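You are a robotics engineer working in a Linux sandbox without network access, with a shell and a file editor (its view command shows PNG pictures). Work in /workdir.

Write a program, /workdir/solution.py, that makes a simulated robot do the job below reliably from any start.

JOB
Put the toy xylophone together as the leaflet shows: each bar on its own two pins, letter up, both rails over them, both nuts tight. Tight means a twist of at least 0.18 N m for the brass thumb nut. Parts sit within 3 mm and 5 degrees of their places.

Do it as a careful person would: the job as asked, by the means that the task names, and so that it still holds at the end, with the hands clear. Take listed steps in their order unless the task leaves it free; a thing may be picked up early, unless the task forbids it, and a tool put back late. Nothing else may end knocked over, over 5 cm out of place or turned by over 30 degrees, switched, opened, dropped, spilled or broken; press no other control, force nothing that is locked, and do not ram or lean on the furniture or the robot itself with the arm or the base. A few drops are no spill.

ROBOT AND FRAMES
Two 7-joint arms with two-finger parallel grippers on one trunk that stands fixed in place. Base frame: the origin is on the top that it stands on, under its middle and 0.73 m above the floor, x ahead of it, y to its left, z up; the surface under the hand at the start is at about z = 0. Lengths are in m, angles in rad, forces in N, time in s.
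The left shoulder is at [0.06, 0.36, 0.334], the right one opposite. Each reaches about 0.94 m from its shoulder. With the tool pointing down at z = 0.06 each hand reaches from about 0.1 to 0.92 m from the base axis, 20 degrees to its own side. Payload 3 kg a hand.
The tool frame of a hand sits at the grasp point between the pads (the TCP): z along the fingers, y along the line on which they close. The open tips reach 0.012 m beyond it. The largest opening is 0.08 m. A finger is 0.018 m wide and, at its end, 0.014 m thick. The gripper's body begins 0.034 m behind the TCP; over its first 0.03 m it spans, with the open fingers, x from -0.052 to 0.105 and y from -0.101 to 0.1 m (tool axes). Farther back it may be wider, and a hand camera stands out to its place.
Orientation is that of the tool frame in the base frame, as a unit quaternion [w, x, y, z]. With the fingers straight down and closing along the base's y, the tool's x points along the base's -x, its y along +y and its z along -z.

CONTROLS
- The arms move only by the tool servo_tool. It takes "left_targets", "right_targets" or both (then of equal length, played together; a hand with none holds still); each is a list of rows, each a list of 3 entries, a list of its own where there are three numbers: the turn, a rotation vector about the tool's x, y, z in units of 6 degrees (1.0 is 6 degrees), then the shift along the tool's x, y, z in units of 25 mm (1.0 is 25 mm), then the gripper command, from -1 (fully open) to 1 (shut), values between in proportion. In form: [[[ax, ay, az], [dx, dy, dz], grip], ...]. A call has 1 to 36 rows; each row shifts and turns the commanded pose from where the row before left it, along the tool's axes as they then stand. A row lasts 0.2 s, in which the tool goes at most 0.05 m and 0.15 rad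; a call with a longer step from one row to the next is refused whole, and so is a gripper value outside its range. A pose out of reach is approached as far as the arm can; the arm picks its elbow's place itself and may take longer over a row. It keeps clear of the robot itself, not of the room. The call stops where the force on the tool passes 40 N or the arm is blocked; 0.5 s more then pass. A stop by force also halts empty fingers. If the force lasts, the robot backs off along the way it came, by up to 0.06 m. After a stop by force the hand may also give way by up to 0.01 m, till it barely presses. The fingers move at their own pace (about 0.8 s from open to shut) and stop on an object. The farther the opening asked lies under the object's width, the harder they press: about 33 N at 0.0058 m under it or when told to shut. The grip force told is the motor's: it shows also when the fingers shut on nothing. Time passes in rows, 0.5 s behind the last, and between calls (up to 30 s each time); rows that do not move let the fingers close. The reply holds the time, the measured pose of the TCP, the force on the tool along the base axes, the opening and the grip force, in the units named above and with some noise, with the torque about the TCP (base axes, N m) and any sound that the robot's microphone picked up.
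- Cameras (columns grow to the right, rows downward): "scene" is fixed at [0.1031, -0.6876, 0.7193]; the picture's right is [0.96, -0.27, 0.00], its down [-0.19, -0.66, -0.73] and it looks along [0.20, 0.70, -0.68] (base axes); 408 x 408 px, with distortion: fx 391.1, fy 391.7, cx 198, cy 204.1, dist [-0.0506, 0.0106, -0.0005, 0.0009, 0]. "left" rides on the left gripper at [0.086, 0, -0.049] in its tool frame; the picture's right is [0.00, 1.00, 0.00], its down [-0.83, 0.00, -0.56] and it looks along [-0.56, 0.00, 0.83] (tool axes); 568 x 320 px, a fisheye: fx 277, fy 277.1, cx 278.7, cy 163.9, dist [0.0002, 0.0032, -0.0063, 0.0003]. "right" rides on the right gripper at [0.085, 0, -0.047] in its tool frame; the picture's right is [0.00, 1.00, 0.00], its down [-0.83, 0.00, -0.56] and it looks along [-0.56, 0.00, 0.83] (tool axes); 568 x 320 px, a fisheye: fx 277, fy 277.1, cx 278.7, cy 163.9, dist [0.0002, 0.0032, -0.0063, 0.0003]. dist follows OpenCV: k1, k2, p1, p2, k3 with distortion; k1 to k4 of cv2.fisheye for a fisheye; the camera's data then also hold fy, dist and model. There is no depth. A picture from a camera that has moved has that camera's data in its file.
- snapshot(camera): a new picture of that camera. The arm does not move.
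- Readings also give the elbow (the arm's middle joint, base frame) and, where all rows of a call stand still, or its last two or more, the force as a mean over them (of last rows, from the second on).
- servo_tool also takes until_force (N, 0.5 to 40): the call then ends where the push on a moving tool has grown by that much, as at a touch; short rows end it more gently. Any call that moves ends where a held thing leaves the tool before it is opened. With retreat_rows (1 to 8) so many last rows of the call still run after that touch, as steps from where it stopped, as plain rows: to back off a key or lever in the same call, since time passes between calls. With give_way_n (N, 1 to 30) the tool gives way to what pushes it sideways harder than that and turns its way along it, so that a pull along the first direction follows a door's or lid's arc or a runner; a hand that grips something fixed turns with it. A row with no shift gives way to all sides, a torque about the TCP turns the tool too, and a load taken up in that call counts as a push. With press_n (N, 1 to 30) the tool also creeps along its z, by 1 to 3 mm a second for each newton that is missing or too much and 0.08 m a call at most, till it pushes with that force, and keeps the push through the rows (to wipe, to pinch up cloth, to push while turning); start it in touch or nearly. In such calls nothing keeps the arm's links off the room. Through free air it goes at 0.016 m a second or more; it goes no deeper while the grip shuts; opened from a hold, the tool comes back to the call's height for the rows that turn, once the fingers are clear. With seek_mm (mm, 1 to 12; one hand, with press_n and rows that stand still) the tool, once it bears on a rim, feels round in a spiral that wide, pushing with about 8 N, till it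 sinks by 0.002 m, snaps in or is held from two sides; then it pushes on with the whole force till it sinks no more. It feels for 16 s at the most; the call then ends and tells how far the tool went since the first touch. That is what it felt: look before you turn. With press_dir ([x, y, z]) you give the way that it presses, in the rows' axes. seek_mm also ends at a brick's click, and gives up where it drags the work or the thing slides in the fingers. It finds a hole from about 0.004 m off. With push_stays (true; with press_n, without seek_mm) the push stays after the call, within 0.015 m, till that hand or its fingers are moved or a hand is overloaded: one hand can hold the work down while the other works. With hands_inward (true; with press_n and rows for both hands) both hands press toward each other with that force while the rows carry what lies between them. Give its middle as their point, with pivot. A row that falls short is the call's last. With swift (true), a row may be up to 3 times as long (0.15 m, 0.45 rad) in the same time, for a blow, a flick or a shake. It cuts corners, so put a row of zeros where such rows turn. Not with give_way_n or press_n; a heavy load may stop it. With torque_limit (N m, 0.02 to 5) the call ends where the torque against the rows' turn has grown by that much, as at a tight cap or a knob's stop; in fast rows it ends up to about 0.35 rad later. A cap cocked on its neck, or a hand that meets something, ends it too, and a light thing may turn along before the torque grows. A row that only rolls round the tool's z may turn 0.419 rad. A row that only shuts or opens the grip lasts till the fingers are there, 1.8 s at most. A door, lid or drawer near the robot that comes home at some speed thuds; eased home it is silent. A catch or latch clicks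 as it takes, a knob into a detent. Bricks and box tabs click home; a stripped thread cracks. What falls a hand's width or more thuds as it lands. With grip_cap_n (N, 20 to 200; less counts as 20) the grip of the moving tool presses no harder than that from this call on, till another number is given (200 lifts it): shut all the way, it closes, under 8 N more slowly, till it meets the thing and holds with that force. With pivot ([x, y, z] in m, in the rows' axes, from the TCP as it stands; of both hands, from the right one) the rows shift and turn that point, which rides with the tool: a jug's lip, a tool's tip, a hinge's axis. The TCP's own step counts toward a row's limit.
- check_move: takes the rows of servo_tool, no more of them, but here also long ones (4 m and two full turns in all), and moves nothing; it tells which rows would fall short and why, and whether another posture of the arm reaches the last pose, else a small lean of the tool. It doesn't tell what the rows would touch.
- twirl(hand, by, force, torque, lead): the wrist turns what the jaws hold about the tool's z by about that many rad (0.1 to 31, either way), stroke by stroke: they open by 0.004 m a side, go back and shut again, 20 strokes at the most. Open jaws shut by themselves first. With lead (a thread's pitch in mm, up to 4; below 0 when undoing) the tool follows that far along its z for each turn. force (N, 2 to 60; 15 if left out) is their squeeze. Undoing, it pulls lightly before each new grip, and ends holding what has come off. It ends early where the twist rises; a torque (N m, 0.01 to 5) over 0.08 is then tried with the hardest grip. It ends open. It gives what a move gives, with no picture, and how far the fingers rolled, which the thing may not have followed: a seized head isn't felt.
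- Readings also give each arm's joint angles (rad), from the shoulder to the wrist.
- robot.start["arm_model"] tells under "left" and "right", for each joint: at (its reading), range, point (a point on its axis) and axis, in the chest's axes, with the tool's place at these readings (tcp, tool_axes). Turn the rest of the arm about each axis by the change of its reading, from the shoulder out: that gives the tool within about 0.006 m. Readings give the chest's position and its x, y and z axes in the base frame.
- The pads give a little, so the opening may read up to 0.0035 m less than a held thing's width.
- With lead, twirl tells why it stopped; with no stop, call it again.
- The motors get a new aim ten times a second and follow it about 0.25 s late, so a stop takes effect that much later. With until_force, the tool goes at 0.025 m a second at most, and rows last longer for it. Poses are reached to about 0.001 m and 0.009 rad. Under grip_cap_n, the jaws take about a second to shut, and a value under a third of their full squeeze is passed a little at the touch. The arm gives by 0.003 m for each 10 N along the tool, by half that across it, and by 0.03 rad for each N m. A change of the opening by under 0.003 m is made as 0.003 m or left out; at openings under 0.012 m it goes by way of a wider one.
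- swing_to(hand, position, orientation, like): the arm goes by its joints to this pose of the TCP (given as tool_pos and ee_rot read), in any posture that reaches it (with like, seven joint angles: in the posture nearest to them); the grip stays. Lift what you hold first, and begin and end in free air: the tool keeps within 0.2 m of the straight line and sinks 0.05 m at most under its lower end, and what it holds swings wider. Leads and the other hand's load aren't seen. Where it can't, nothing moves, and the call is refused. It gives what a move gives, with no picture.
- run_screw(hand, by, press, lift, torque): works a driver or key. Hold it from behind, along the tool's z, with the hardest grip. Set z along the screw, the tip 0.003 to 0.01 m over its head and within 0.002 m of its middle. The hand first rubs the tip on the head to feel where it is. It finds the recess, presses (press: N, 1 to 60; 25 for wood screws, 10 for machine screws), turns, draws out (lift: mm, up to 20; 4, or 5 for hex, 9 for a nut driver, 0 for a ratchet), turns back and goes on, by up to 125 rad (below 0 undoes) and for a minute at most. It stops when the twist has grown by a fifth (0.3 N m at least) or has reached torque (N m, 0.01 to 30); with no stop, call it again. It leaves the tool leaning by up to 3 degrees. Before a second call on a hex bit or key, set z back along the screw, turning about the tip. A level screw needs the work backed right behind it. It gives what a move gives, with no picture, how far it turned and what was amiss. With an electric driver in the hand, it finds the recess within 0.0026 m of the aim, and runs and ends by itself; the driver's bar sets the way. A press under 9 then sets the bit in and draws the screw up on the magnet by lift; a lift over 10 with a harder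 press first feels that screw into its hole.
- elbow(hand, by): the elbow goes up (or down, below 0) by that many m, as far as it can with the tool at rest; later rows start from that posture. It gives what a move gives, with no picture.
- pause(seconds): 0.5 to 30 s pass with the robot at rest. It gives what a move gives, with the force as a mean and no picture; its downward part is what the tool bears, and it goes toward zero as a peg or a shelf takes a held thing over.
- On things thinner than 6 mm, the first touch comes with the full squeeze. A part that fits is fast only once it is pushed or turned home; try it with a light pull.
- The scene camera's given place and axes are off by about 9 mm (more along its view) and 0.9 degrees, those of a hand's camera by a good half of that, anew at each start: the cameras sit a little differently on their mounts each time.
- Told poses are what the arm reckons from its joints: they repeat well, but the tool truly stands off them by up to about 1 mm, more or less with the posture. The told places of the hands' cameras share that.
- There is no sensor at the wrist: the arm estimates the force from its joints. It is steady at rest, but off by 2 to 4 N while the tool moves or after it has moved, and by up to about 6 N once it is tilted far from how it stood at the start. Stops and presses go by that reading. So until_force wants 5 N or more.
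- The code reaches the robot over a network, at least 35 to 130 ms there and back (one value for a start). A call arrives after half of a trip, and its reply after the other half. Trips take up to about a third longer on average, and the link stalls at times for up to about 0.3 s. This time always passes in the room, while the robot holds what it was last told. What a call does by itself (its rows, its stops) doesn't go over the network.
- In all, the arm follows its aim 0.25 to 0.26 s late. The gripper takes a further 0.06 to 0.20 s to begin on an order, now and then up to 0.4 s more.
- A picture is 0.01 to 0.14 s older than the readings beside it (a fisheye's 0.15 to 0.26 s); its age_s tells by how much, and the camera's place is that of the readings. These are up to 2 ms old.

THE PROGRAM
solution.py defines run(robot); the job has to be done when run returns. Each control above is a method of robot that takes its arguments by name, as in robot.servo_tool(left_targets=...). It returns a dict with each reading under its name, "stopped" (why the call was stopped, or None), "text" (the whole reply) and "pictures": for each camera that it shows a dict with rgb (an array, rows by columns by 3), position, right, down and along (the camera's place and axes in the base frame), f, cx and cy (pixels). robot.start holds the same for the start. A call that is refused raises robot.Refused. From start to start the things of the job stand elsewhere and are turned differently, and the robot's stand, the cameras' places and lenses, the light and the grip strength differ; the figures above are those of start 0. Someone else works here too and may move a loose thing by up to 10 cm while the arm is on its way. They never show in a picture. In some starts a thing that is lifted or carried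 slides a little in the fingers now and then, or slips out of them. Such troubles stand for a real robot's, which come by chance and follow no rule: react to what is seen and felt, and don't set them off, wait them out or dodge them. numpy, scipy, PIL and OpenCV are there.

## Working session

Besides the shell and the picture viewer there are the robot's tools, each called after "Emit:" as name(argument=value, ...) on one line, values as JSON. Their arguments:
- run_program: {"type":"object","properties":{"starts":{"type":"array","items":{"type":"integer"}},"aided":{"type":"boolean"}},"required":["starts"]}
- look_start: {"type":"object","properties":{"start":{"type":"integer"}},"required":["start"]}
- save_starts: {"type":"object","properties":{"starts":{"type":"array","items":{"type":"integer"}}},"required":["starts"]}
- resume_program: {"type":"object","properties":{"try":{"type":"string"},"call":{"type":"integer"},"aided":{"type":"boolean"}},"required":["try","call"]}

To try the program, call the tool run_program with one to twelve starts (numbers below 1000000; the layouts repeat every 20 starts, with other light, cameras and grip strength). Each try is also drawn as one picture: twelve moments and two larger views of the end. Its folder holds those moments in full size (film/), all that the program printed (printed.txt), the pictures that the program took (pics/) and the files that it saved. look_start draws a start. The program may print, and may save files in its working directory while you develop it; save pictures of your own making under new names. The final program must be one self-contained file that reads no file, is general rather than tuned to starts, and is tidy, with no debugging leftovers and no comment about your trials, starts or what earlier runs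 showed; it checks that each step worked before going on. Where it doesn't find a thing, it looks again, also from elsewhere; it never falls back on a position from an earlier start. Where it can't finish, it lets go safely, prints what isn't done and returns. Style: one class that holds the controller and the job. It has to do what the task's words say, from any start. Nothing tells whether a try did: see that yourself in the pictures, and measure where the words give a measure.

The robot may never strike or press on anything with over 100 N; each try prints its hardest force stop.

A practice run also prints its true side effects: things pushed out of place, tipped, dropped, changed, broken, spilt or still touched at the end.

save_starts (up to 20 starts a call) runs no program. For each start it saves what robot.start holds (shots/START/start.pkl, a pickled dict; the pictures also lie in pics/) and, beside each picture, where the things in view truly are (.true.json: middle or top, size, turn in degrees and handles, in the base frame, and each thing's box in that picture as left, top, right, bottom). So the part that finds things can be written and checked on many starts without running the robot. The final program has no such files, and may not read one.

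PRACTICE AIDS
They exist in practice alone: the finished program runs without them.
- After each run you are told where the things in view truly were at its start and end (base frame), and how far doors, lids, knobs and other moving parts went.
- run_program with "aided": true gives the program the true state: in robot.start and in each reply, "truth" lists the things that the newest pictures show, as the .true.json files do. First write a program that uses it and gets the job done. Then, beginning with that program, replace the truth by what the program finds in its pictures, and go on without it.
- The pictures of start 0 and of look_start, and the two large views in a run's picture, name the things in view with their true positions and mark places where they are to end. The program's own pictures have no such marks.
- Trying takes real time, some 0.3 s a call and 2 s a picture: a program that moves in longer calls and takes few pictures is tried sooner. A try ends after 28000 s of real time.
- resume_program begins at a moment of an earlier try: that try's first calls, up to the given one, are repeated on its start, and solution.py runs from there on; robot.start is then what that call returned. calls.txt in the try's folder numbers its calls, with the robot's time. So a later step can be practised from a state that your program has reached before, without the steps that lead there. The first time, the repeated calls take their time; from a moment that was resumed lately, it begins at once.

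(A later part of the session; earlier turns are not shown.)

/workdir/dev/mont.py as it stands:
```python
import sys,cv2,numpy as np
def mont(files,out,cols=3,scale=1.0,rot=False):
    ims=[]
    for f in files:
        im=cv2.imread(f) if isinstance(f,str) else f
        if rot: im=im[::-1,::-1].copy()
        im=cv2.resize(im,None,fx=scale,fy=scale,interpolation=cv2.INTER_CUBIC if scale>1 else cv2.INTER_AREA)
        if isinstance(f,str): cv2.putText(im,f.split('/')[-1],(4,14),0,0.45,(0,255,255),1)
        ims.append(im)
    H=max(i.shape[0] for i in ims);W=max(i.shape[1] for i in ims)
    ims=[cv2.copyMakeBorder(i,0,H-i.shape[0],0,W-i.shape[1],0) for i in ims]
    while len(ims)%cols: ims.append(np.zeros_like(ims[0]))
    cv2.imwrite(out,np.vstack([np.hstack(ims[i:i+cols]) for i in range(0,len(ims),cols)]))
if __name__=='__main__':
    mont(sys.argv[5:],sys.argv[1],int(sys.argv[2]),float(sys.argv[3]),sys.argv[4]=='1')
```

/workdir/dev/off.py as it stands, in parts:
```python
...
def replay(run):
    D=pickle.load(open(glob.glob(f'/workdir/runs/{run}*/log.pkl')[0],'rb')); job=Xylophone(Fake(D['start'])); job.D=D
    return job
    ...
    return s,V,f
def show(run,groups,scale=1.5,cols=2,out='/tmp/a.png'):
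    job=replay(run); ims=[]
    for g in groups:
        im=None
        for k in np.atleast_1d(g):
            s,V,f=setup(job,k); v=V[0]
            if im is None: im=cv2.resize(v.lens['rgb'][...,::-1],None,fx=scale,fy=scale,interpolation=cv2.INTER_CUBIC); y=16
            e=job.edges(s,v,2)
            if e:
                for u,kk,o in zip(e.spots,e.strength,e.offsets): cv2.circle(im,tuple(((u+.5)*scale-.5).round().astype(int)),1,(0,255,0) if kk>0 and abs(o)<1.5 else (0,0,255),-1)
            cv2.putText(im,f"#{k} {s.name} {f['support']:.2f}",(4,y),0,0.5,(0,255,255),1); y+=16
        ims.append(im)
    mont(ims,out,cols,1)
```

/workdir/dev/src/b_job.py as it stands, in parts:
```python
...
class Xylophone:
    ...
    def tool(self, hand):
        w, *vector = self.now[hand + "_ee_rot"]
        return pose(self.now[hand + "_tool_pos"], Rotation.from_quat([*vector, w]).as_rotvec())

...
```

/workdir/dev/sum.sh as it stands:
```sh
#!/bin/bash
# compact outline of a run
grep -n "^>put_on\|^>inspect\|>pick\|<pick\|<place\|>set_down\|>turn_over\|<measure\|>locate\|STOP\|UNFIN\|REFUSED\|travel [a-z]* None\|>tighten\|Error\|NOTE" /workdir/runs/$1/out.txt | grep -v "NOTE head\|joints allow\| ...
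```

```bash
cd /workdir/dev; ./sum.sh 026_start1 | tail -40; echo; ./sum.sh 026_start12
```

```text
286:  <place True
293:>put_on pink bar t=508.1 n=335
294:  >pick pink bar t=508.1 n=335
304:  <pick left
322:  <place True
329:>inspect  t=579.5 n=385
389:>put_on keeper rail t=600.9 n=397
390:  >pick keeper rail t=600.9 n=397
399:  <pick left
415:     STOP servo_tool stopped in row 12 (left hand): the force on the tool changed by as much as was asked; the commanded pose 
418:  <place True
425:>put_on keeper rail t=650.6 n=433
426:  >pick keeper rail t=650.6 n=433
435:  <pick right
442:      >locate frame t=687.5 n=458
447:         STOP swing_to stopped (right hand): the held thing left the tool; the commanded pose is now the measured one
448:         NOTE stopped (right hand) the held thing left the tool; the commanded pose is now the measured one
450:         travel right None [197.5  31.4 115.7] q [-0.6 -0.4  1.9  2.6  0.7  0.7 -1.7] risk [0.3] calls 14 cpu 4.6
451:         travel right None [197.5  31.4 115.7] q [-0.6 -0.4  1.9  2.6  0.7  0.7 -1.7] risk [0.3] calls 0 cpu 0.7
452:         travel right None [197.5  31.4 115.7] q [-0.6 -0.4  1.9  2.6  0.7  0.7 -1.7] risk [0.3] calls 0 cpu 0.7
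453:         travel right None [197.5  31.4 115.7] q [-0.6 -0.4  1.9  2.6  0.7  0.7 -1.7] risk [0.3] calls 0 cpu 5.4
454:         travel right None [197.5  31.4 115.7] q [-0.6 -0.4  1.9  2.6  0.7  0.7 -1.7] risk [0.3] calls 0 cpu 2.1
455:         travel right None [197.5  31.4 115.7] q [-0.6 -0.4  1.9  2.6  0.7  0.7 -1.7] risk [0.3] calls 0 cpu 0.7
456:         travel right None [197.5  31.4 115.7] q [-0.6 -0.4  1.9  2.6  0.7  0.7 -1.7] risk [0.3] calls 0 cpu 0.7
457:         travel right None [197.5  31.4 115.7] q [-0.6 -0.4  1.9  2.6  0.7  0.7 -1.7] risk [0.3] calls 0 cpu 5.4
458:         travel right None [197.5  31.4 115.7] q [-0.6 -0.4  1.9  2.6  0.7  0.7 -1.7] risk [0.3] calls 0 cpu 0.7
459:         travel right None [197.5  31.4 115.7] q [-0.6 -0.4  1.9  2.6  0.7  0.7 -1.7] risk [0.3] calls 0 cpu 0.7
460:         travel right None [197.5  31.4 115.7] q [-0.6 -0.4  1.9  2.6  0.7  0.7 -1.7] risk [0.3] calls 0 cpu 0.7
461:         travel right None [197.5  31.4 115.7] q [-0.6 -0.4  1.9  2.6  0.7  0.7 -1.7] risk [0.3] calls 0 cpu 0.7
462:         travel right None [197.5  31.4 115.7] q [-0.6 -0.4  1.9  2.6  0.7  0.7 -1.7] risk [0.3] calls 0 cpu 0.7
463:         travel right None [197.5  31.4 115.7] q [-0.6 -0.4  1.9  2.6  0.7  0.7 -1.7] risk [0.3] calls 0 cpu 2.0
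464:         travel right None [197.5  31.4 115.7] q [-0.6 -0.4  1.9  2.6  0.7  0.7 -1.7] risk [0.3] calls 0 cpu 2.6
465:         travel right None [197.5  31.4 115.7] q [-0.6 -0.4  1.9  2.6  0.7  0.7 -1.7] risk [0.3] calls 0 cpu 0.7
466:         travel right None [197.5  31.4 115.7] q [-0.6 -0.4  1.9  2.6  0.7  0.7 -1.7] risk [0.3] calls 0 cpu 0.7
467:         travel right None [197.5  31.4 115.7] q [-0.6 -0.4  1.9  2.6  0.7  0.7 -1.7] risk [0.3] calls 0 cpu 5.2
468:         travel right None [197.5  31.4 115.7] q [-0.6 -0.4  1.9  2.6  0.7  0.7 -1.7] risk [0.3] calls 0 cpu 0.7
469:UNFINISHED the frame is nowhere to be seen
470:>set_down right t=715.0 n=477
471:   travel right None [197.5  31.4 115.7] q [-0.6 -0.4  1.9  2.6  0.7  0.7 -1.7] risk [0.3] calls 0 cpu 0.6
473:   travel right None [197.6  31.5 115.7] q [-0.6 -0.4  1.9  2.6  0.7  0.7 -1.7] risk [0.3] calls 0 cpu 0.3

1:>locate frame t=0.0 n=0
44:>put_on red bar t=85.7 n=53
45:  >pick red bar t=85.7 n=53
55:  <pick left
73:  <place True
80:>put_on orange bar t=136.0 n=88
81:  >pick orange bar t=136.0 n=88
92:  <pick right
108:     STOP servo_tool stopped in row 6 (right hand): the force on the tool changed by as much as was asked; the commanded pose 
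111:  <place True
118:>put_on yellow bar t=215.1 n=138
119:  >pick yellow bar t=215.1 n=138
123:     NOTE left hand out of reach, approached as far as the arm can row 1 (row 1: the arm would meet the robot's body; short by
125:  <pick None
153:  <measure True
154:  >pick yellow bar t=284.3 n=175
155:     STOP swing_to stopped (left hand): the force on the tool passed its limit at 46 N (the readings are from after the stop);
156:     NOTE stopped (left hand) the force on the tool passed its limit at 46 N (the readings are from after the stop); the comma
158:     STOP swing_to stopped (left hand): the force on the tool passed its limit at 42 N (the readings are from after the stop);
159:     NOTE stopped (left hand) the force on the tool passed its limit at 42 N (the readings are from after the stop); the comma
161:     STOP swing_to stopped (left hand): the force on the tool passed its limit at 40 N (the readings are from after the stop);
162:     NOTE stopped (left hand) the force on the tool passed its limit at 40 N (the readings are from after the stop); the comma
176:  <pick left
194:  <place True
201:>put_on green bar t=395.8 n=225
202:  >pick green bar t=395.8 n=225
211:  <pick right
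229:  <place True
236:>put_on teal bar t=453.7 n=265
237:  >pick teal bar t=453.7 n=265
246:  <pick right
265:  <place True
272:>put_on blue bar t=512.5 n=305
273:  >pick blue bar t=512.5 n=305
282:  <pick left
300:  <place True
307:>put_on purple bar t=567.2 n=341
308:  >pick purple bar t=567.2 n=341
317:  <pick right
335:  <place True
342:>put_on pink bar t=625.2 n=380
343:  >pick pink bar t=625.2 n=380
352:  <pick left
370:  <place True
377:>inspect  t=683.3 n=418
437:>put_on keeper rail t=709.1 n=433
438:  >pick keeper rail t=709.1 n=433
448:  <pick left
451:       STOP swing_to stopped (left hand): the held thing left the tool; the commanded pose is now the measured one
452:       NOTE stopped (left hand) the held thing left the tool; the commanded pose is now the measured one
454:       travel left None [292.4  38.4 126.3] q [-0.4 -0.   1.4  2.7  0.3  0.5 -0.4] risk [0.2] calls 4 cpu 2.4
456:  <place False
483:  <measure False
484:  >locate keeper rail t=762.9 n=465
513:    <measure True
515:  >pick keeper rail t=792.0 n=479
522:     STOP servo_tool stopped in row 9 (left hand): the force on the tool changed by as much as was asked; the commanded pose n
525:  <pick None
552:  <measure True
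553:  >pick keeper rail t=827.8 n=499
560:     STOP servo_tool stopped in row 9 (left hand): the force on the tool changed by as much as was asked; the commanded pose n
563:  <pick None
590:  <measure True
591:  >pick keeper rail t=863.1 n=519
598:     STOP servo_tool stopped in row 9 (left hand): the force on the tool changed by as much as was asked; the commanded pose n
601:  <pick None
628:  <measure True
629:  >pick keeper rail t=906.3 n=544
636:     STOP servo_tool stopped in row 9 (left hand): the force on the tool changed by as much as was asked; the commanded pose n
639:  <pick None
666:  <measure True
667:  >pick keeper rail t=940.5 n=564
674:     STOP servo_tool stopped in row 9 (left hand): the force on the tool changed by as much as was asked; the commanded pose n
677:  <pick None
704:  <measure True
705:  >pick keeper rail t=976.0 n=584
714:  <pick left
717:       STOP swing_to stopped (left hand): the held thing left the tool; the commanded pose is now the measured one
718:       NOTE stopped (left hand) the held thing left the tool; the commanded pose is now the measured one
720:       travel left None [213.7 -74.6 120.9] q [-0.2  0.8  1.4  2.4 -1.1  0.9 -2.4] risk [0.1] calls 7 cpu 2.5
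722:  <place False
749:  <measure True
750:  >pick keeper rail t=1040.3 n=619
758:     STOP servo_tool stopped in row 6 (left hand): the held thing left the tool; the commanded pose is now the measured one
761:  <pick None
807:  <measure False
808:  >locate keeper rail t=1089.3 n=646
839:    <measure True
841:  >pick keeper rail t=1135.5 n=667
850:  <pick left
868:  <place True
875:>put_on keeper rail t=1176.8 n=693
876:  >pick keeper rail t=1176.8 n=693
885:  <pick right
903:  <place True
910:>inspect  t=1230.6 n=732
932:>put_on thumb nut t=1249.2 n=745
967:  <measure True
968:  >pick thumb nut t=1265.7 n=757
977:  <pick left
995:  <place True
1001:  >tighten thumb nut t=1310.0 n=788
1054:>put_on thumb nut t=1467.1 n=878
1092:  <measure True
1093:  >pick thumb nut t=1505.1 n=912
1103:  <pick None
1142:  <measure True
1143:  >pick thumb nut t=1571.1 n=970
1152:  <pick right
1170:  <place True
1176:  >tighten thumb nut t=1620.1 n=1003
1229:>inspect  t=1768.1 n=1088
1269:    <measure True
```

View /workdir/runs/026_start1/film.png

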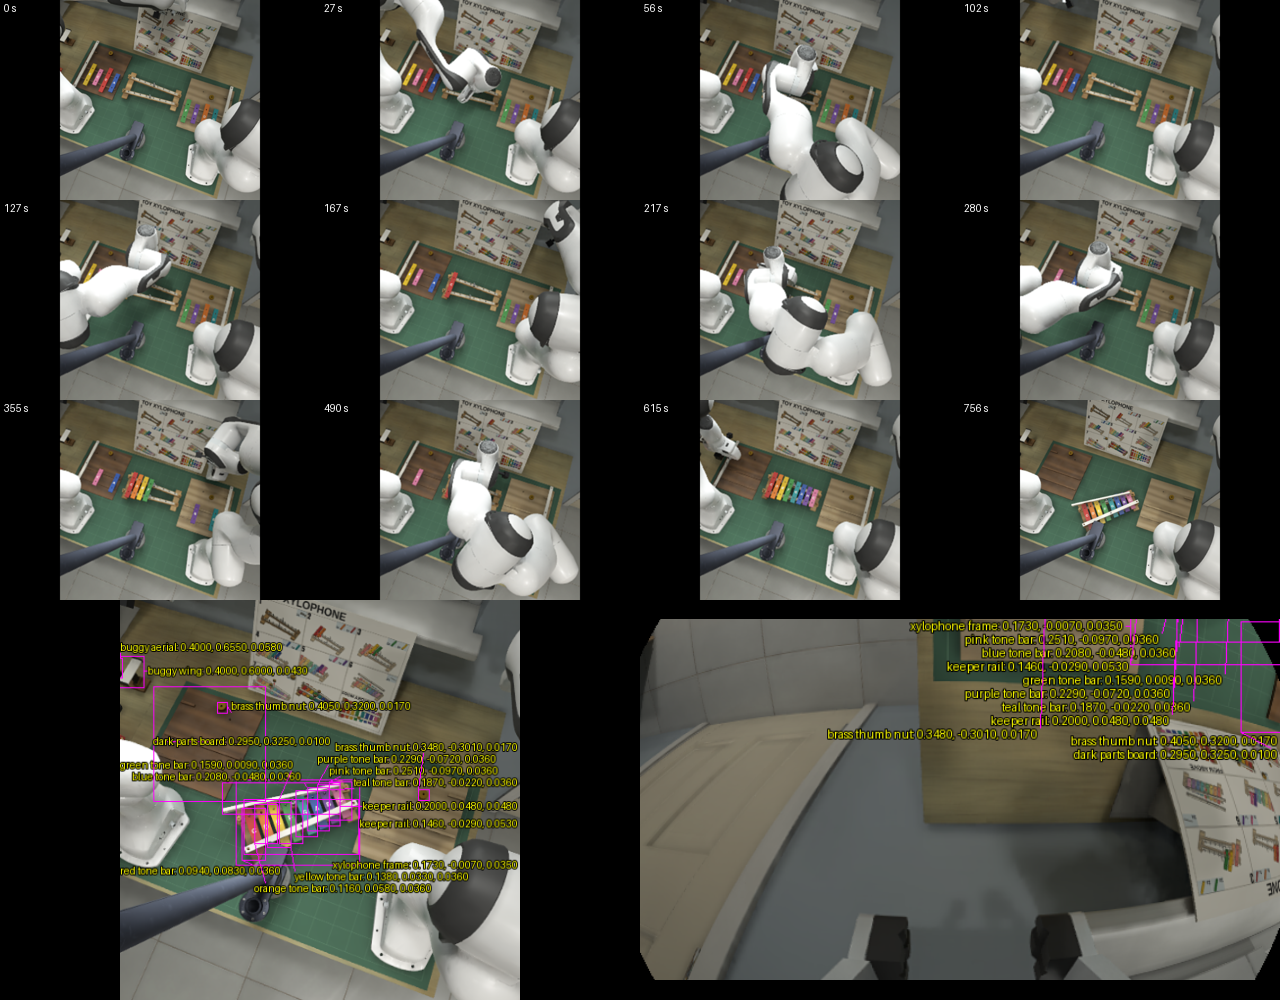

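```bash
cd /workdir/dev; sed -n 389,452p ../runs/026_start1/out.txt | cut -c1-230; tail -12 ../runs/026_start1/out.txt | cut -c1-220
```

```text
>put_on keeper rail t=600.9 n=397
  >pick keeper rail t=600.9 n=397
     travel left 1 [320.2 423.9 114.6] q [ 0.8  0.3 -1.2  2.6 -2.6 -0.5 -0.9] risk [1.1] calls 4 cpu 2.0
      TRUTH [('frame', [0.264, 0.009, 0.035], 0, -88.0), ('nut', [0.405, 0.32, 0.017], 0, 151.0), ('nut', [0.348, -0.301, 0.017], 0, 15.0)]
     fit#148 v63 keeper rail 0.96 [299.7 425.   20.9] r[ 0.1 -0.4 -0.2] d [ 1.4  1.1 -0.2] r[ 0.  -0.6 -0.1] 
     slide True [321.7 424.9  65.9] err [ 0.2 -0.1 -0.3] [-0.23, 0.46, 0.18] F [-0.8, 2.5, 1.9] op 0.031 q [ 0.4  0.4 -0.9  2.7 -2.3 -0.4 -1.2]
      TRUTH [('frame', [0.264, 0.009, 0.035], 0, -88.0), ('nut', [0.405, 0.32, 0.017], 0, 151.0), ('nut', [0.348, -0.301, 0.017], 0, 15.0)]
     fit#149 v64 keeper rail 0.88 [299.7 424.9  20.8] r[-0.   0.1 -0.2] d [-0.  -0.1 -0.1] r[-0.   0.1  0. ] 
     slide True [321.7 424.9  30.8] err [ 0.  -0.2  0.4] [0.23, 0.11, -0.39] F [-1.2, 1.2, 2.2] op 0.031 q [ 0.1  0.4 -0.6  2.7 -2.1 -0.2 -1.5]
     slide True [321.6 424.8 115. ] err [-0.2  0.  -0.1] [-0.34, -0.11, 0.0] F [-1.1, 2.2, 0.3] op 0.015 q [ 0.8  0.3 -1.2  2.6 -2.6 -0.5 -0.9]
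  <pick left
  >place left keeper rail t=622.1 n=411
    >line_up left keeper rail t=622.1 n=411
       travel left 0 [230.9 -13.  115.4] q [-0.5  1.   1.5  2.6 -1.3  1.1 -2.6] risk [0.2] calls 8 cpu 1.7
      TRUTH [('frame', [0.264, 0.009, 0.035], 0, -88.0), ('nut', [0.405, 0.32, 0.017], 0, 151.0), ('nut', [0.348, -0.301, 0.017], 0, 15.0)]
       fit#150 v65 keeper rail 0.88 [228.7   8.3 104.9] r[ -0.2  -0.2 -85.3] d [ 0.4 -0.3 -0.3] r[ 0.  -0.1 -0.2] 
       fit#151 v65 frame 0.87 [263.9   9.6  -0.1] r[ -0.   -0.  -88.4] d [-0.3  0.2 -0.1] r[-0. -0. -0.] 
       slide True [231.3 -12.8  98.7] err [-0.2 -0.3 -0.2] [0.18, 0.05, -0.17] F [-0.4, 1.0, 2.8] op 0.0149 q [-0.4  1.   1.4  2.6 -1.4  1.  -2.6]
      TRUTH [('frame', [0.264, 0.009, 0.035], 0, -88.0), ('nut', [0.405, 0.32, 0.017], 0, 151.0), ('nut', [0.348, -0.301, 0.017], 0, 15.0)]
       fit#152 v66 keeper rail 0.88 [228.6   8.1  87.9] r[  0.2   0.3 -85.3] d [ 0.4 -0.4 -0.4] r[ 0.   0.1 -0. ] 
       fit#153 v66 frame 0.85 [263.7   9.7  -0.3] r[ -0.1  -0.  -88.5] d [-0.  -0.1 -0.3] r[-0. -0. -0.] 
       slide True [231.6 -12.2  90. ] err [-0.3  0.  -0.1] [0.0, -0.13, 0.35] F [-0.4, 1.3, 3.3] op 0.0149 q [-0.4  1.   1.4  2.6 -1.4  1.  -2.6]
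      TRUTH [('frame', [0.264, 0.009, 0.035], 0, -88.0), ('nut', [0.405, 0.32, 0.017], 0, 151.0), ('nut', [0.348, -0.301, 0.017], 0, 15.0)]
       fit#154 v67 keeper rail 0.88 [228.6   9.2  79.3] r[ -0.1  -0.3 -84.8] d [-0.3 -0.   0.1] r[-0.  -0.3  0. ] 
       fit#155 v67 frame 0.81 [263.6   9.7  -0.1] r[ -0.   -0.  -88.5] d [-0.  -0.1 -0.1] r[-0. -0.  0.] 
       slide True [231.5 -12.6  86.5] err [-0.2  0.4  0.5] [-0.33, -0.06, -0.12] F [-0.8, 1.3, 3.8] op 0.0149 q [-0.4  1.   1.4  2.6 -1.4  1.  -2.6]
     STOP servo_tool stopped in row 12 (left hand): the force on the tool changed by as much as was asked; the commanded pose now l
     slide False [231.5 -12.6  63.5] err [ 0.2 -0.1  2.3] [0.15, 0.12, -0.12] F [-1.3, 1.7, 3.6] op 0.0149 q [-0.4  1.   1.3  2.5 -1.4  1.  -2.6]
     slide True [231.7 -12.7 115. ] err [ 0.5  0.4 -0.3] [0.0, 0.0, -0.0] F [-1.1, 0.2, 1.2] op 0.0228 q [-0.5  1.   1.5  2.6 -1.3  1.  -2.6]
  <place True
      TRUTH [('frame', [0.264, 0.009, 0.035], 0, -88.0), ('nut', [0.405, 0.32, 0.017], 0, 151.0), ('nut', [0.348, -0.301, 0.017], 0, 15.0)]
  >check_seat keeper rail  t=650.6 n=433
     fit#156 v68 frame 0.86 [263.8   9.6  -0.3] r[ -0.   -0.  -88.5] d [ 0.1  0.2 -0.3] r[-0. -0.  0.] 
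     fit#157 v68 keeper rail 0.53 [229.4   8.5  52.6] r[ -0.1  -0.  -85.3] d [0.3 0.4 0.9] r[-0.  -0.  -0.1] 
  <check_seat None
<put_on None
>put_on keeper rail t=650.6 n=433
  >pick keeper rail t=650.6 n=433
     travel right 1 [ 311.  -393.4  115.1] q [-1.3  0.2  1.3  2.7  2.6 -0.5  0.5] risk [1.1] calls 4 cpu 2.0
      TRUTH [('frame', [0.264, 0.009, 0.035], 0, -88.0), ('nut', [0.405, 0.32, 0.017], 0, 151.0), ('nut', [0.348, -0.301, 0.017], 0, 15.0)]
     fit#158 v69 keeper rail 0.96 [ 290.  -393.6   20.3] r[-0.1 -0.1  1.1] d [ 0.6  0.6 -0.7] r[-0.  -0.2  0. ] 
     slide True [ 312.  -393.2   65.3] err [ 0.6 -0.3 -0.3] [0.11, 0.12, -0.06] F [1.3, 0.6, 1.9] op 0.031 q [-0.8  0.3  0.9  2.7  2.3 -0.3  0.9]
      TRUTH [('frame', [0.264, 0.009, 0.035], 0, -88.0), ('nut', [0.405, 0.32, 0.017], 0, 151.0), ('nut', [0.348, -0.301, 0.017], 0, 15.0)]
     fit#159 v70 keeper rail 0.88 [ 290.1 -393.6   20.3] r[-0.  -0.1  1.1] d [ 0.1 -0.  -0.1] r[-0.  -0.1 -0. ] 
     slide True [ 312.1 -393.2   30.3] err [ 0.3 -0.2  0.1] [0.11, 0.23, 0.06] F [-0.5, -0.4, 0.2] op 0.031 q [-0.4  0.3  0.5  2.7  2.1 -0.2  1.2]
     slide True [ 312.4 -393.5  115. ] err [0.  0.4 0.3] [0.0, -0.23, 0.11] F [0.4, -1.1, -0.8] op 0.0151 q [-1.3  0.3  1.3  2.7  2.6 -0.5  0.5]
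  <pick right
  >place right keeper rail t=676.5 n=449
    >line_up right keeper rail t=676.5 n=449
       travel right 0 [298.2 -11.6 115. ] q [-0.6 -0.7  1.8  2.6  1.1  0.8 -1.3] risk [0.3] calls 7 cpu 1.4
      TRUTH [('frame', [0.259, 0.009, 0.035], 0, -86.0), ('nut', [0.405, 0.32, 0.017], 0, 151.0), ('nut', [0.348, -0.301, 0.017], 0, 15.0)]
       fit#160 v71 keeper rail 0.29 [299.1  11.3 105.3] r[ -0.1  -0.3 -92.5] d [-0.9 -0.1  0.3] r[ 0.  -0.  -0.5] 
       fit#161 v71 frame 0.43 [259.    9.2   0.2] r[  0.    0.  -86.7] d [ 0.3 -4.8  0.2] r[0.  0.  1.8] 
      >locate frame t=687.5 n=458
         travel right 0 [273.5  10.2 264.7] q [-0.6 -0.9  1.3  2.3  1.   1.6  0.2] risk [0.] calls 3 cpu 0.9
      TRUTH [('frame', [0.259, 0.009, 0.035], 0, -86.0), ('nut', [0.405, 0.32, 0.017], 0, 151.0), ('nut', [0.348, -0.301, 0.017], 0, 15.0)]
         swing 0 tilt 20 20 17 rot 29 z 0.26 0.11 0.11 dev 0.02 [-0.6 -0.9  1.3  2.3  1.   1.6  0.2] [-0.1 -0.3  0.4  0.3  0.2 -0.4  0. ] [ 330.5 -140.9  109.6] err 0.20
         swing 0 tilt 1 3 3 rot 14 z 0.12 0.11 0.11 dev 0.00 [-0.9 -0.9  1.9  2.1  1.1  1.   0.1] [-0.  -0.1 -0.  -0.1  0.1  0.1 -0.3] [329.8 160.9 113.2] err 0.13
         STOP swing_to stopped (right hand): the held thing left the tool; the commanded pose is now the measured one
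         NOTE stopped (right hand) the held thing left the tool; the commanded pose is now the measured one
         swing 0 tilt 2 8 8 rot 48 z 0.13 0.12 0.12 dev 0.00 [-0.7 -0.4  1.9  2.5  0.7  0.6 -0.9] [ 0.1 -0.  -0.1  0.   0.   0.1 -0.8] [196.6  31.6 115.5] err 0.03
         travel right None [197.5  31.4 115.7] q [-0.6 -0.4  1.9  2.6  0.7  0.7 -1.7] risk [0.3] calls 14 cpu 4.6
         travel right None [197.5  31.4 115.7] q [-0.6 -0.4  1.9  2.6  0.7  0.7 -1.7] risk [0.3] calls 0 cpu 0.7
         travel right None [197.5  31.4 115.7] q [-0.6 -0.4  1.9  2.6  0.7  0.7 -1.7] risk [0.3] calls 0 cpu 0.7
         travel right None [197.5  31.4 115.7] q [-0.6 -0.4  1.9  2.6  0.7  0.7 -1.7] risk [0.3] calls 0 cpu 2.0
         travel right None [197.5  31.4 115.7] q [-0.6 -0.4  1.9  2.6  0.7  0.7 -1.7] risk [0.3] calls 0 cpu 2.6
         travel right None [197.5  31.4 115.7] q [-0.6 -0.4  1.9  2.6  0.7  0.7 -1.7] risk [0.3] calls 0 cpu 0.7
         travel right None [197.5  31.4 115.7] q [-0.6 -0.4  1.9  2.6  0.7  0.7 -1.7] risk [0.3] calls 0 cpu 0.7
         travel right None [197.5  31.4 115.7] q [-0.6 -0.4  1.9  2.6  0.7  0.7 -1.7] risk [0.3] calls 0 cpu 5.2
         travel right None [197.5  31.4 115.7] q [-0.6 -0.4  1.9  2.6  0.7  0.7 -1.7] risk [0.3] calls 0 cpu 0.7
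UNFINISHED the frame is nowhere to be seen
>set_down right t=715.0 n=477
   travel right None [197.5  31.4 115.7] q [-0.6 -0.4  1.9  2.6  0.7  0.7 -1.7] risk [0.3] calls 0 cpu 0.6
      TRUTH [('frame', [0.173, -0.007, 0.035], 0, -49.0), ('nut', [0.405, 0.32, 0.017], 0, 151.0), ('nut', [0.348, -0.301, 0.017], 0, 15.0)]
   travel right None [197.6  31.5 115.7] q [-0.6 -0.4  1.9  2.6  0.7  0.7 -1.7] risk [0.3] calls 0 cpu 0.3
<set_down None
```

```bash
cd /workdir/dev; sed -n 118,176p ../runs/026_start12/out.txt | grep -v "fit#.* 0\.[0-4]" | cut -c1-330; grep -n "leaflet" ../runs/026_start12/out.txt | head
```

```text
>put_on yellow bar t=215.1 n=138
  >pick yellow bar t=215.1 n=138
     travel left 1 [241.2 309.5 114.7] q [ 1.5 -0.2 -1.1  2.9  2.8 -0.4  0.8] risk [4.2] calls 8 cpu 8.6
      TRUTH [('frame', [0.263, -0.039, 0.035], 0, -90.0), ('nut', [0.431, 0.303, 0.017], 0, 146.0), ('nut', [0.373, -0.25, 0.017], 0, -151.0)]
     NOTE left hand out of reach, approached as far as the arm can row 1 (row 1: the arm would meet the robot's body; short by 0.01 m and 0.0 rad)
     slide False [240.8 309.5  64.9] err [ 0.3  0.3 49.9] [-0.0, -0.23, 0.01] F [-0.1, 0.2, 0.1] op 0.0376 q [ 1.5 -0.2 -1.1  2.9  2.8 -0.4  0.8]
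  <pick None
  >measure yellow bar t=241.9 n=153
     travel left 11 [303.  175.8 247.5] q [ 1.9 -1.1 -1.1  2.7 -0.9  1.6 -2.8] risk [0.1] calls 4 cpu 4.6
      TRUTH [('frame', [0.263, -0.039, 0.035], 0, -90.0), ('nut', [0.431, 0.303, 0.017], 0, 146.0), ('nut', [0.373, -0.25, 0.017], 0, -151.0)]
     swing 0 tilt 51 51 30 rot 57 z 0.16 0.13 0.13 dev 0.01 [ 2.1  0.6 -1.5  2.6  0.5  1.6 -1.3] [ 0.1  0.6 -0.1  0.2  0.5  0.   0.4] [287.7 287.7 126.7] err 0.24
     travel left 6 [287.7 287.9 126.8] q [ 2.3  0.6 -1.8  2.8  0.6  1.1 -0.6] risk [0.5] calls 10 cpu 6.6
      TRUTH [('frame', [0.263, -0.039, 0.035], 0, -90.0), ('nut', [0.431, 0.303, 0.017], 0, 146.0), ('nut', [0.373, -0.25, 0.017], 0, -151.0)]
     travel left 3 [303.  444.1 248.1] q [ 1.7  1.2 -2.2  2.8  0.9  1.6 -3.2] risk [0.5] calls 2 cpu 4.7
      TRUTH [('frame', [0.263, -0.039, 0.035], 0, -90.0), ('nut', [0.431, 0.303, 0.017], 0, 146.0), ('nut', [0.373, -0.25, 0.017], 0, -151.0)]
     fit#66 v25 yellow bar 0.98 [241.2 310.1  20.6] r[ 0.7 -0.1 -0.1] d [10.6  1.2 -7.3] r[-29.3   1.4   2. ] 
     fit#69 v25 yellow bar 0.97 [241.1 309.9  20.3] r[-2.7 -0.1 -0. ] d [10.5  7.4  0.9] r[57.3 -0.5  2.5] 
     fit#72 v25 yellow bar 0.98 [241.2 310.1  20.6] r[ 0.7 -0.1 -0.1] d [ 2.3  1.2 -7.3] r[-29.3   1.4   2. ] 
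     fit#74 v25 yellow bar 0.97 [241.2 310.2  20.5] r[ 1.8 -0.  -0.1] d [ 2.3 -2.6 -7.1] r[-58.2   2.    1.6] 
     fit#75 v25 yellow bar 0.55 [240.3 307.   16.7] r[-64.7  -0.2  -0.2] d [ 1.5  9.2 -3.4] r[-4.6 -1.7  1.6] 
  <measure True
  >pick yellow bar t=284.3 n=175
     STOP swing_to stopped (left hand): the force on the tool passed its limit at 46 N (the readings are from after the stop); th
     NOTE stopped (left hand) the force on the tool passed its limit at 46 N (the readings are from after the stop); the commanded pose is now the measured one
     swing 0 tilt 46 49 49 rot 45 z 0.15 0.15 0.17 dev 0.01 [ 0.4  0.3 -0.6  2.3  1.6  0.8 -1.5] [-0.4 -0.1  0.6  0.   0.1 -0.2  0.7] [638.3 345.3 168.2] err 0.45
     STOP swing_to stopped (left hand): the force on the tool passed its limit at 42 N (the readings are from after the stop); th
     NOTE stopped (left hand) the force on the tool passed its limit at 42 N (the readings are from after the stop); the commanded pose is now the measured one
     swing 0 tilt 51 53 53 rot 29 z 0.16 0.16 0.17 dev 0.00 [ 0.2  0.3 -0.3  2.3  1.8  0.7 -1.2] [-0.3 -0.1  0.5  0.   0.1 -0.2  0.4] [630.1 343.5 174.7] err 0.33
     STOP swing_to stopped (left hand): the force on the tool passed its limit at 40 N (the readings are from after the stop); th
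     NOTE stopped (left hand) the force on the tool passed its limit at 40 N (the readings are from after the stop); the commanded pose is now the measured one
     swing 0 tilt 54 54 53 rot 25 z 0.15 0.15 0.18 dev 0.00 [-0.   0.3 -0.1  2.3  2.   0.6 -1.1] [-0.2 -0.   0.4 -0.   0.1 -0.2  0.4] [620.4 332.7 176.9] err 0.31
     swing 1 tilt 49 49 45 rot 25 z 0.22 0.22 0.22 dev 0.00 [ 0.5  0.1 -0.4  2.4  2.1  0.3 -0.2] [ 0.3 -0.1 -0.2  0.1  0.1 -0.2  0.4] [549.9 276.1 216.9] err 0.29
     swing 0 tilt 36 36 0 rot 50 z 0.19 0.11 0.11 dev 0.02 [ 1.1 -0.1 -0.7  2.6  2.3 -0.   0.6] [ 0.4 -0.1 -0.3  0.3  0.4 -0.4  0.3] [231.5 310.1 115. ] err 0.16
     swing 1 tilt 45 45 45 rot 27 z 0.24 0.24 0.24 dev 0.00 [ 0.6 -0.1 -0.1  2.5  2.2  0.1 -0.1] [-0.3  0.   0.3 -0.  -0.   0.  -0.4] [541.2 205.  238.4] err 0.26
     swing 1 tilt 45 45 43 rot 24 z 0.24 0.22 0.22 dev 0.00 [ 0.5 -0.  -0.1  2.4  2.2  0.1 -0.6] [-0.6  0.   0.6 -0.  -0.  -0.  -0.4] [538.5 212.6 217.2] err 0.56
     travel left 19 [289.2 309.9 115.2] q [-1.1  0.2  1.4  2.7  2.7 -0.4 -2.3] risk [1.2] calls 22 cpu 43.6
      TRUTH [('frame', [0.263, -0.039, 0.035], 0, -90.0), ('nut', [0.431, 0.303, 0.017], 0, 146.0), ('nut', [0.373, -0.25, 0.017], 0, -151.0)]
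     slide True [290.  309.7  65.3] err [-0.2  0.4 -0.1] [-0.23, 0.0, 0.15] F [-0.5, -0.2, -1.8] op 0.0376 q [-0.5  0.3  0.9  2.8  2.3 -0.3 -1.9]
      TRUTH [('frame', [0.263, -0.039, 0.035], 0, -90.0), ('nut', [0.431, 0.303, 0.017], 0, 146.0), ('nut', [0.373, -0.25, 0.017], 0, -151.0)]
     slide True [290.2 309.8  30.2] err [ 0.1 -0.  -0.7] [-0.34, 0.12, -0.31] F [-1.3, -2.6, -1.8] op 0.0376 q [ 0.2  0.3  0.4  2.8  2.  -0.1 -1.5]
     slide True [290.2 309.8 115. ] err [-0.6 -0.4  0.6] [0.23, -0.12, 0.0] F [0.0, -0.2, -2.4] op 0.0232 q [-1.1  0.2  1.5  2.7  2.6 -0.4 -2.3]
  <pick left
```

View /workdir/runs/026_start12/film.png

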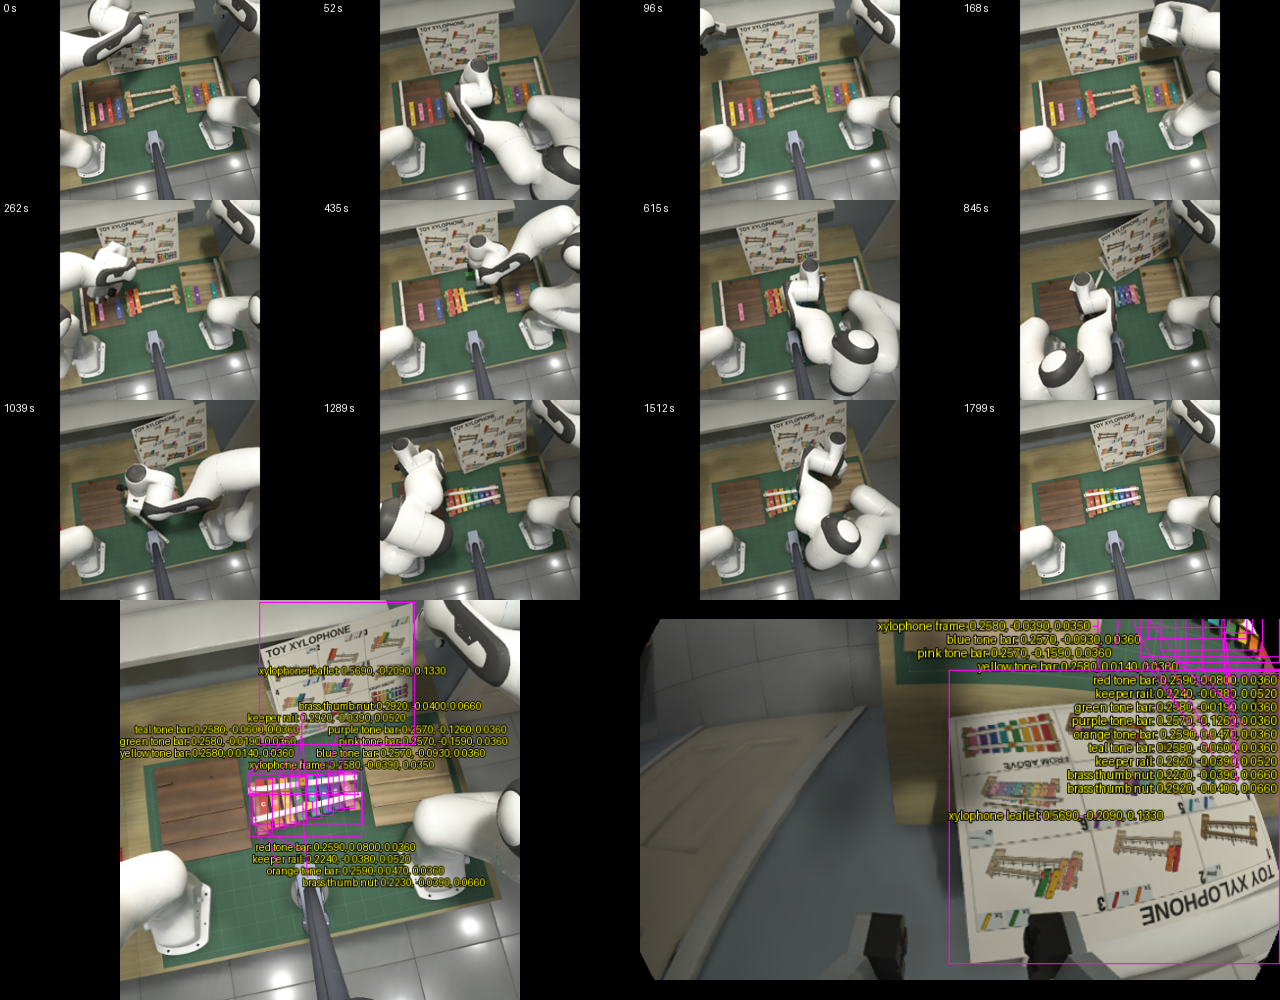

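```bash
cd /workdir/dev; python3 - <<'E'
from off import *
job=replay('026_start1'); V=job.D['views']
ims=[cv2.resize(V[i].lens['rgb'][...,::-1],None,fx=1.3,fy=1.3) for i in (70,71,72,73)]
mont(ims,'/tmp/a.png',2,1)
E
ls ../runs/026_start12 ../runs/026_start12/film; grep -n "^1[678][0-9]\b" ../runs/026_start12/calls.txt | cut -c1-250 | head -30
```

```text
../runs/026_start12:
calls.txt
film
film.png
log.pkl
out.txt
pics
printed.txt
solution.py

../runs/026_start12/film:
00_0s.png
01_52s.png
02_96s.png
03_168s.png
04_262s.png
05_435s.png
06_615s.png
07_845s.png
08_1039s.png
09_1289s.png
10_1512s.png
11_1799s.png
160:160 273.5 s snapshot
161:161 280.7 s swing_to
162:162 283.2 s swing_to
163:163 284.3 s pause
164:164 284.4 s snapshot
165:165 300.1 s swing_to
166:166 301.7 s swing_to
167:167 303.4 s swing_to
168:168 304.8 s swing_to
169:169 314.8 s swing_to
170:170 324.5 s swing_to
171:171 334.7 s swing_to
172:172 336.0 s swing_to
173:173 337.3 s swing_to
174:174 338.9 s swing_to
175:175 340.1 s swing_to
176:176 341.0 s swing_to
177:177 351.1 s swing_to
178:178 352.5 s swing_to
179:179 353.9 s swing_to
180:180 355.6 s swing_to
181:181 357.7 s swing_to
182:182 359.3 s swing_to
183:183 360.8 s swing_to
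184:184 361.6 s servo_tool
185:185 362.6 s pause
186:186 362.7 s snapshot
187:187 364.3 s servo_tool
188:188 365.4 s pause
189:189 365.5 s snapshot
```

View /tmp/a.png

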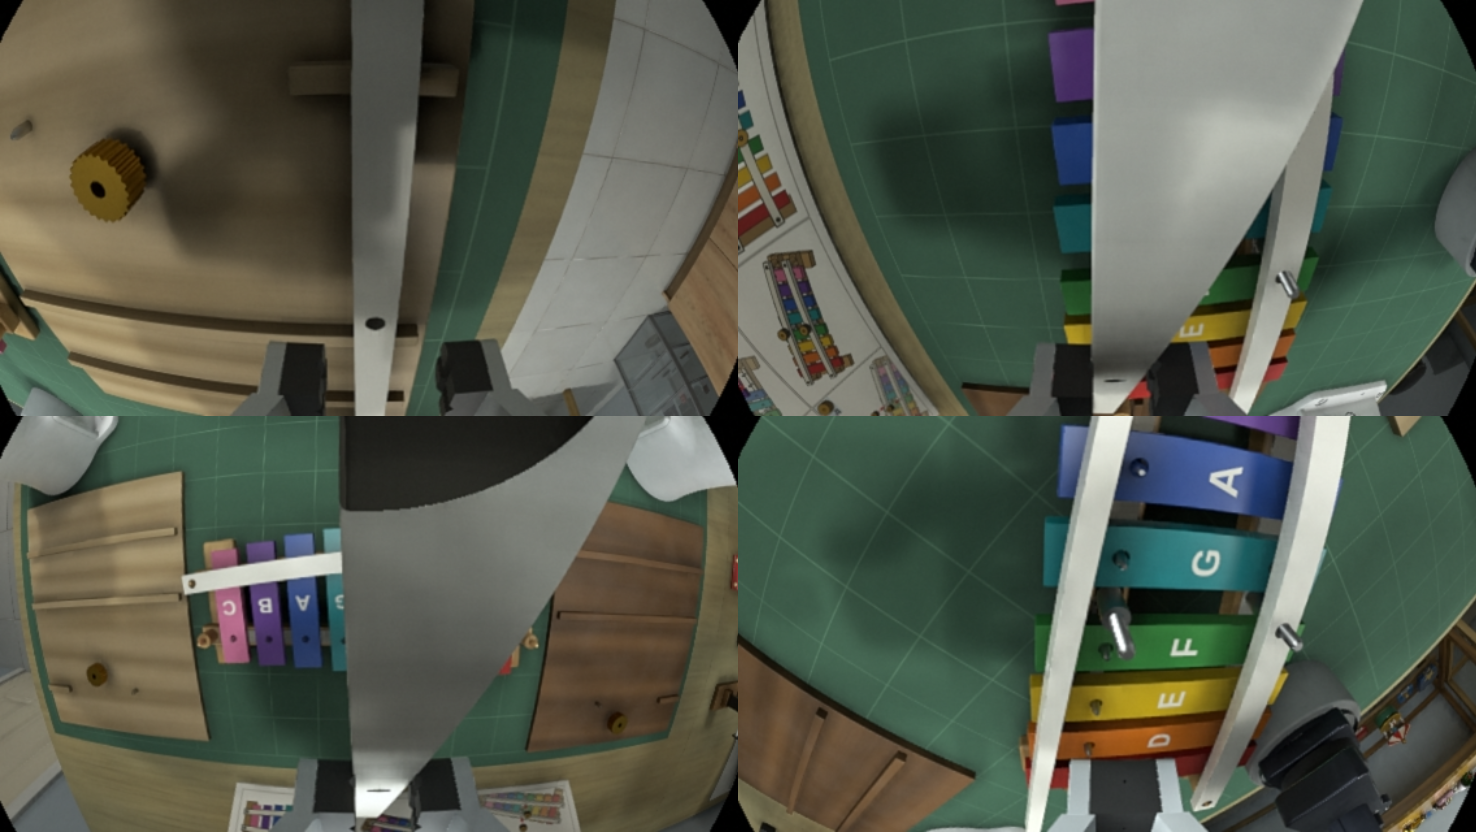

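```bash
cd /workdir/dev; sed -n 437,530p ../runs/026_start12/out.txt | grep -v "fit#.* 0\.[0-4][0-9] \|TRUTH" | cut -c1-230; python3 - <<'E'
from off import *
job=replay('026_start12'); V=job.D['views']
for v in V:
    if 440<v.n<500: print(v.id,v.n,v.hand,v.tool[:3,3]*1000)
ids=[v.id for v in V if 440<v.n<500][:12]
ims=[cv2.putText(V[i].lens['rgb'][...,::-1].copy(),str(i),(10,20),0,0.6,(0,255,255),2) for i in ids]
mont(ims,'/tmp/a.png',3,1)
E
```

```text
>put_on keeper rail t=709.1 n=433
  >pick keeper rail t=709.1 n=433
     swing 1 tilt 42 42 36 rot 51 z 0.28 0.19 0.19 dev 0.01 [-0.6 -0.1  0.6  2.5  1.3  0.4  0.2] [-0.2  0.2  0.3  0.1  0.6 -0.4  0.2] [537.8 387.2 185.3] err 0.27
     travel left 1 [320.3 359.3 115.2] q [-1.   0.2  1.2  2.6  2.6 -0.5  0.6] risk [1.2] calls 4 cpu 2.1
     fit#161 v67 keeper rail 0.96 [299.3 359.7  20.8] r[ 0.1 -0.2 -0.1] d [ 1.   0.4 -0.4] r[-0.  -0.3 -0.1] 
     slide True [321.3 359.7  65.8] err [ 0.1  0.5 -0.1] [0.11, 0.11, 0.36] F [0.6, 2.8, -0.6] op 0.0312 q [-0.6  0.3  0.8  2.7  2.3 -0.3  0.9]
     fit#162 v68 keeper rail 0.88 [299.  359.6  20.7] r[-0.   0.2 -0.1] d [-0.2 -0.1 -0. ] r[-0.   0.2 -0. ] 
     slide True [321.  359.6  30.7] err [ 0.3 -0.4  0.1] [0.0, 0.23, -0.32] F [0.0, -1.0, -0.7] op 0.0312 q [-0.3  0.4  0.5  2.7  2.1 -0.2  1.2]
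     slide True [321.3 359.1 115. ] err [0.1 0.2 0.4] [-0.0, -0.11, 0.0] F [0.0, 1.0, -1.0] op 0.0152 q [-1.1  0.2  1.2  2.6  2.6 -0.5  0.6]
  <pick left
  >place left keeper rail t=730.4 n=447
    >line_up left keeper rail t=730.4 n=447
       STOP swing_to stopped (left hand): the held thing left the tool; the commanded pose is now the measured one
       NOTE stopped (left hand) the held thing left the tool; the commanded pose is now the measured one
       swing 0 tilt 13 13 6 rot 77 z 0.12 0.12 0.13 dev 0.01 [-0.5 -0.1  1.4  2.8  1.   0.2  0.2] [ 0.   0.1 -0.  -0.1 -0.7  0.2 -0.6] [291.8  37.6 125.3] err 0.05
       travel left None [292.4  38.4 126.3] q [-0.4 -0.   1.4  2.7  0.3  0.5 -0.4] risk [0.2] calls 4 cpu 2.4
    <line_up None
  <place False
  >measure keeper rail t=740.6 n=452
     travel left 8 [326.  -30.1 224.3] q [-0.6  0.9  1.7  2.4 -1.   1.1 -2.6] risk [0.] calls 2 cpu 0.7
     travel left 8 [252.9  -3.8 223.7] q [-0.2 -0.8  1.3  2.6  0.9  1.1  0.9] risk [0.] calls 3 cpu 0.7
     travel left 0 [325.5  68.5 224.1] q [-0.5 -1.1  1.3  2.6  1.1  1.3 -2. ] risk [0.1] calls 2 cpu 0.7
  <measure False
  >locate keeper rail t=762.9 n=465
     travel left 0 [334.1  30.1 264. ] q [-0.8 -1.   1.3  2.3  1.   1.7  0. ] risk [0.] calls 2 cpu 0.6
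    >measure keeper rail t=775.6 n=469
       travel left 0 [274.8  24.6 224.1] q [-0.3 -1.   1.3  2.6  1.   1.2  1.4] risk [0.1] calls 1 cpu 0.7
       travel left 8 [248.1  50.5 224.5] q [-0.2 -1.   1.2  2.7  1.   1.2  0.7] risk [0.1] calls 1 cpu 0.7
       travel left 0 [320.9 123.9 223.9] q [-0.5 -1.2  1.2  2.7  1.1  1.3 -2.1] risk [0.2] calls 2 cpu 0.7
       fit#190 v73 keeper rail 0.98 [301.9  68.7  44.1] r[ -0.   -0.1 146.9] d [-6.4  1.9 12.1] r[ 0.1 -0.1  0.1] 
    <measure True
  <locate None
  >pick keeper rail t=792.0 n=479
     travel left 1 [283.5  80.9 115. ] q [-0.5 -1.   1.6  2.7  1.4  1.1 -0.6] risk [0.2] calls 1 cpu 0.7
     fit#209 v76 keeper rail 0.88 [301.7  68.6  44.3] r[ -0.1  -0.1 146.8] d [0.2 0.2 0.2] r[-0.   0.  -0.1] 
     slide True [283.3  80.7  89.3] err [ 0.1 -0.3  0.2] [-0.29, -0.15, 0.17] F [2.7, 0.2, -0.8] op 0.03 q [-0.5 -1.   1.7  2.7  1.5  1.  -0.6]
     fit#210 v77 keeper rail 0.88 [302.   68.7  44.4] r[ -0.1   0.  146.8] d [-0.2 -0.2  0.1] r[ 0.   0.1 -0. ] 
     STOP servo_tool stopped in row 9 (left hand): the force on the tool changed by as much as was asked; the commanded pose now li
     slide False [283.5  80.8  54.4] err [ 0.1 -0.2  6. ] [-0.18, -0.19, -0.08] F [-0.5, 1.0, 1.9] op 0.03 q [-0.7 -0.8  1.9  2.7  1.5  0.8 -0.6]
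     slide True [283.6  80.6 115. ] err [-0.7  0.5 -0.1] [-0.0, -0.0, -0.0] F [-0.8, 2.0, -0.2] op 0.03 q [-0.5 -0.8  1.6  2.8  1.3  0.9 -0.5]
  <pick None
  >measure keeper rail t=811.2 n=488
     travel left 0 [278.9  19.5 223.8] q [-0.3 -0.9  1.3  2.6  1.   1.2  1.4] risk [0.1] calls 2 cpu 0.7
     travel left 8 [252.6  45.7 224.6] q [-0.2 -1.   1.2  2.7  1.   1.2  0.7] risk [0.1] calls 1 cpu 0.7
67 441 left [320.4 359.4 115.1]
68 444 left [321.3 360.1  66. ]
69 456 left [325.8 -30.2 224.2]
70 461 left [253.   -3.8 223.6]
71 465 left [325.5  68.5 224.2]
72 469 left [334.1  30.1 264. ]
73 472 left [274.8  24.5 224.1]
74 475 left [248.2  50.5 224.4]
75 479 left [321.  123.7 224.1]
76 483 left [283.5  80.9 115. ]
77 486 left [283.4  80.5  89.6]
78 492 left [278.8  19.4 223.8]
79 495 left [252.6  45.7 224.6]
80 499 left [324.8 118.3 224.1]
```

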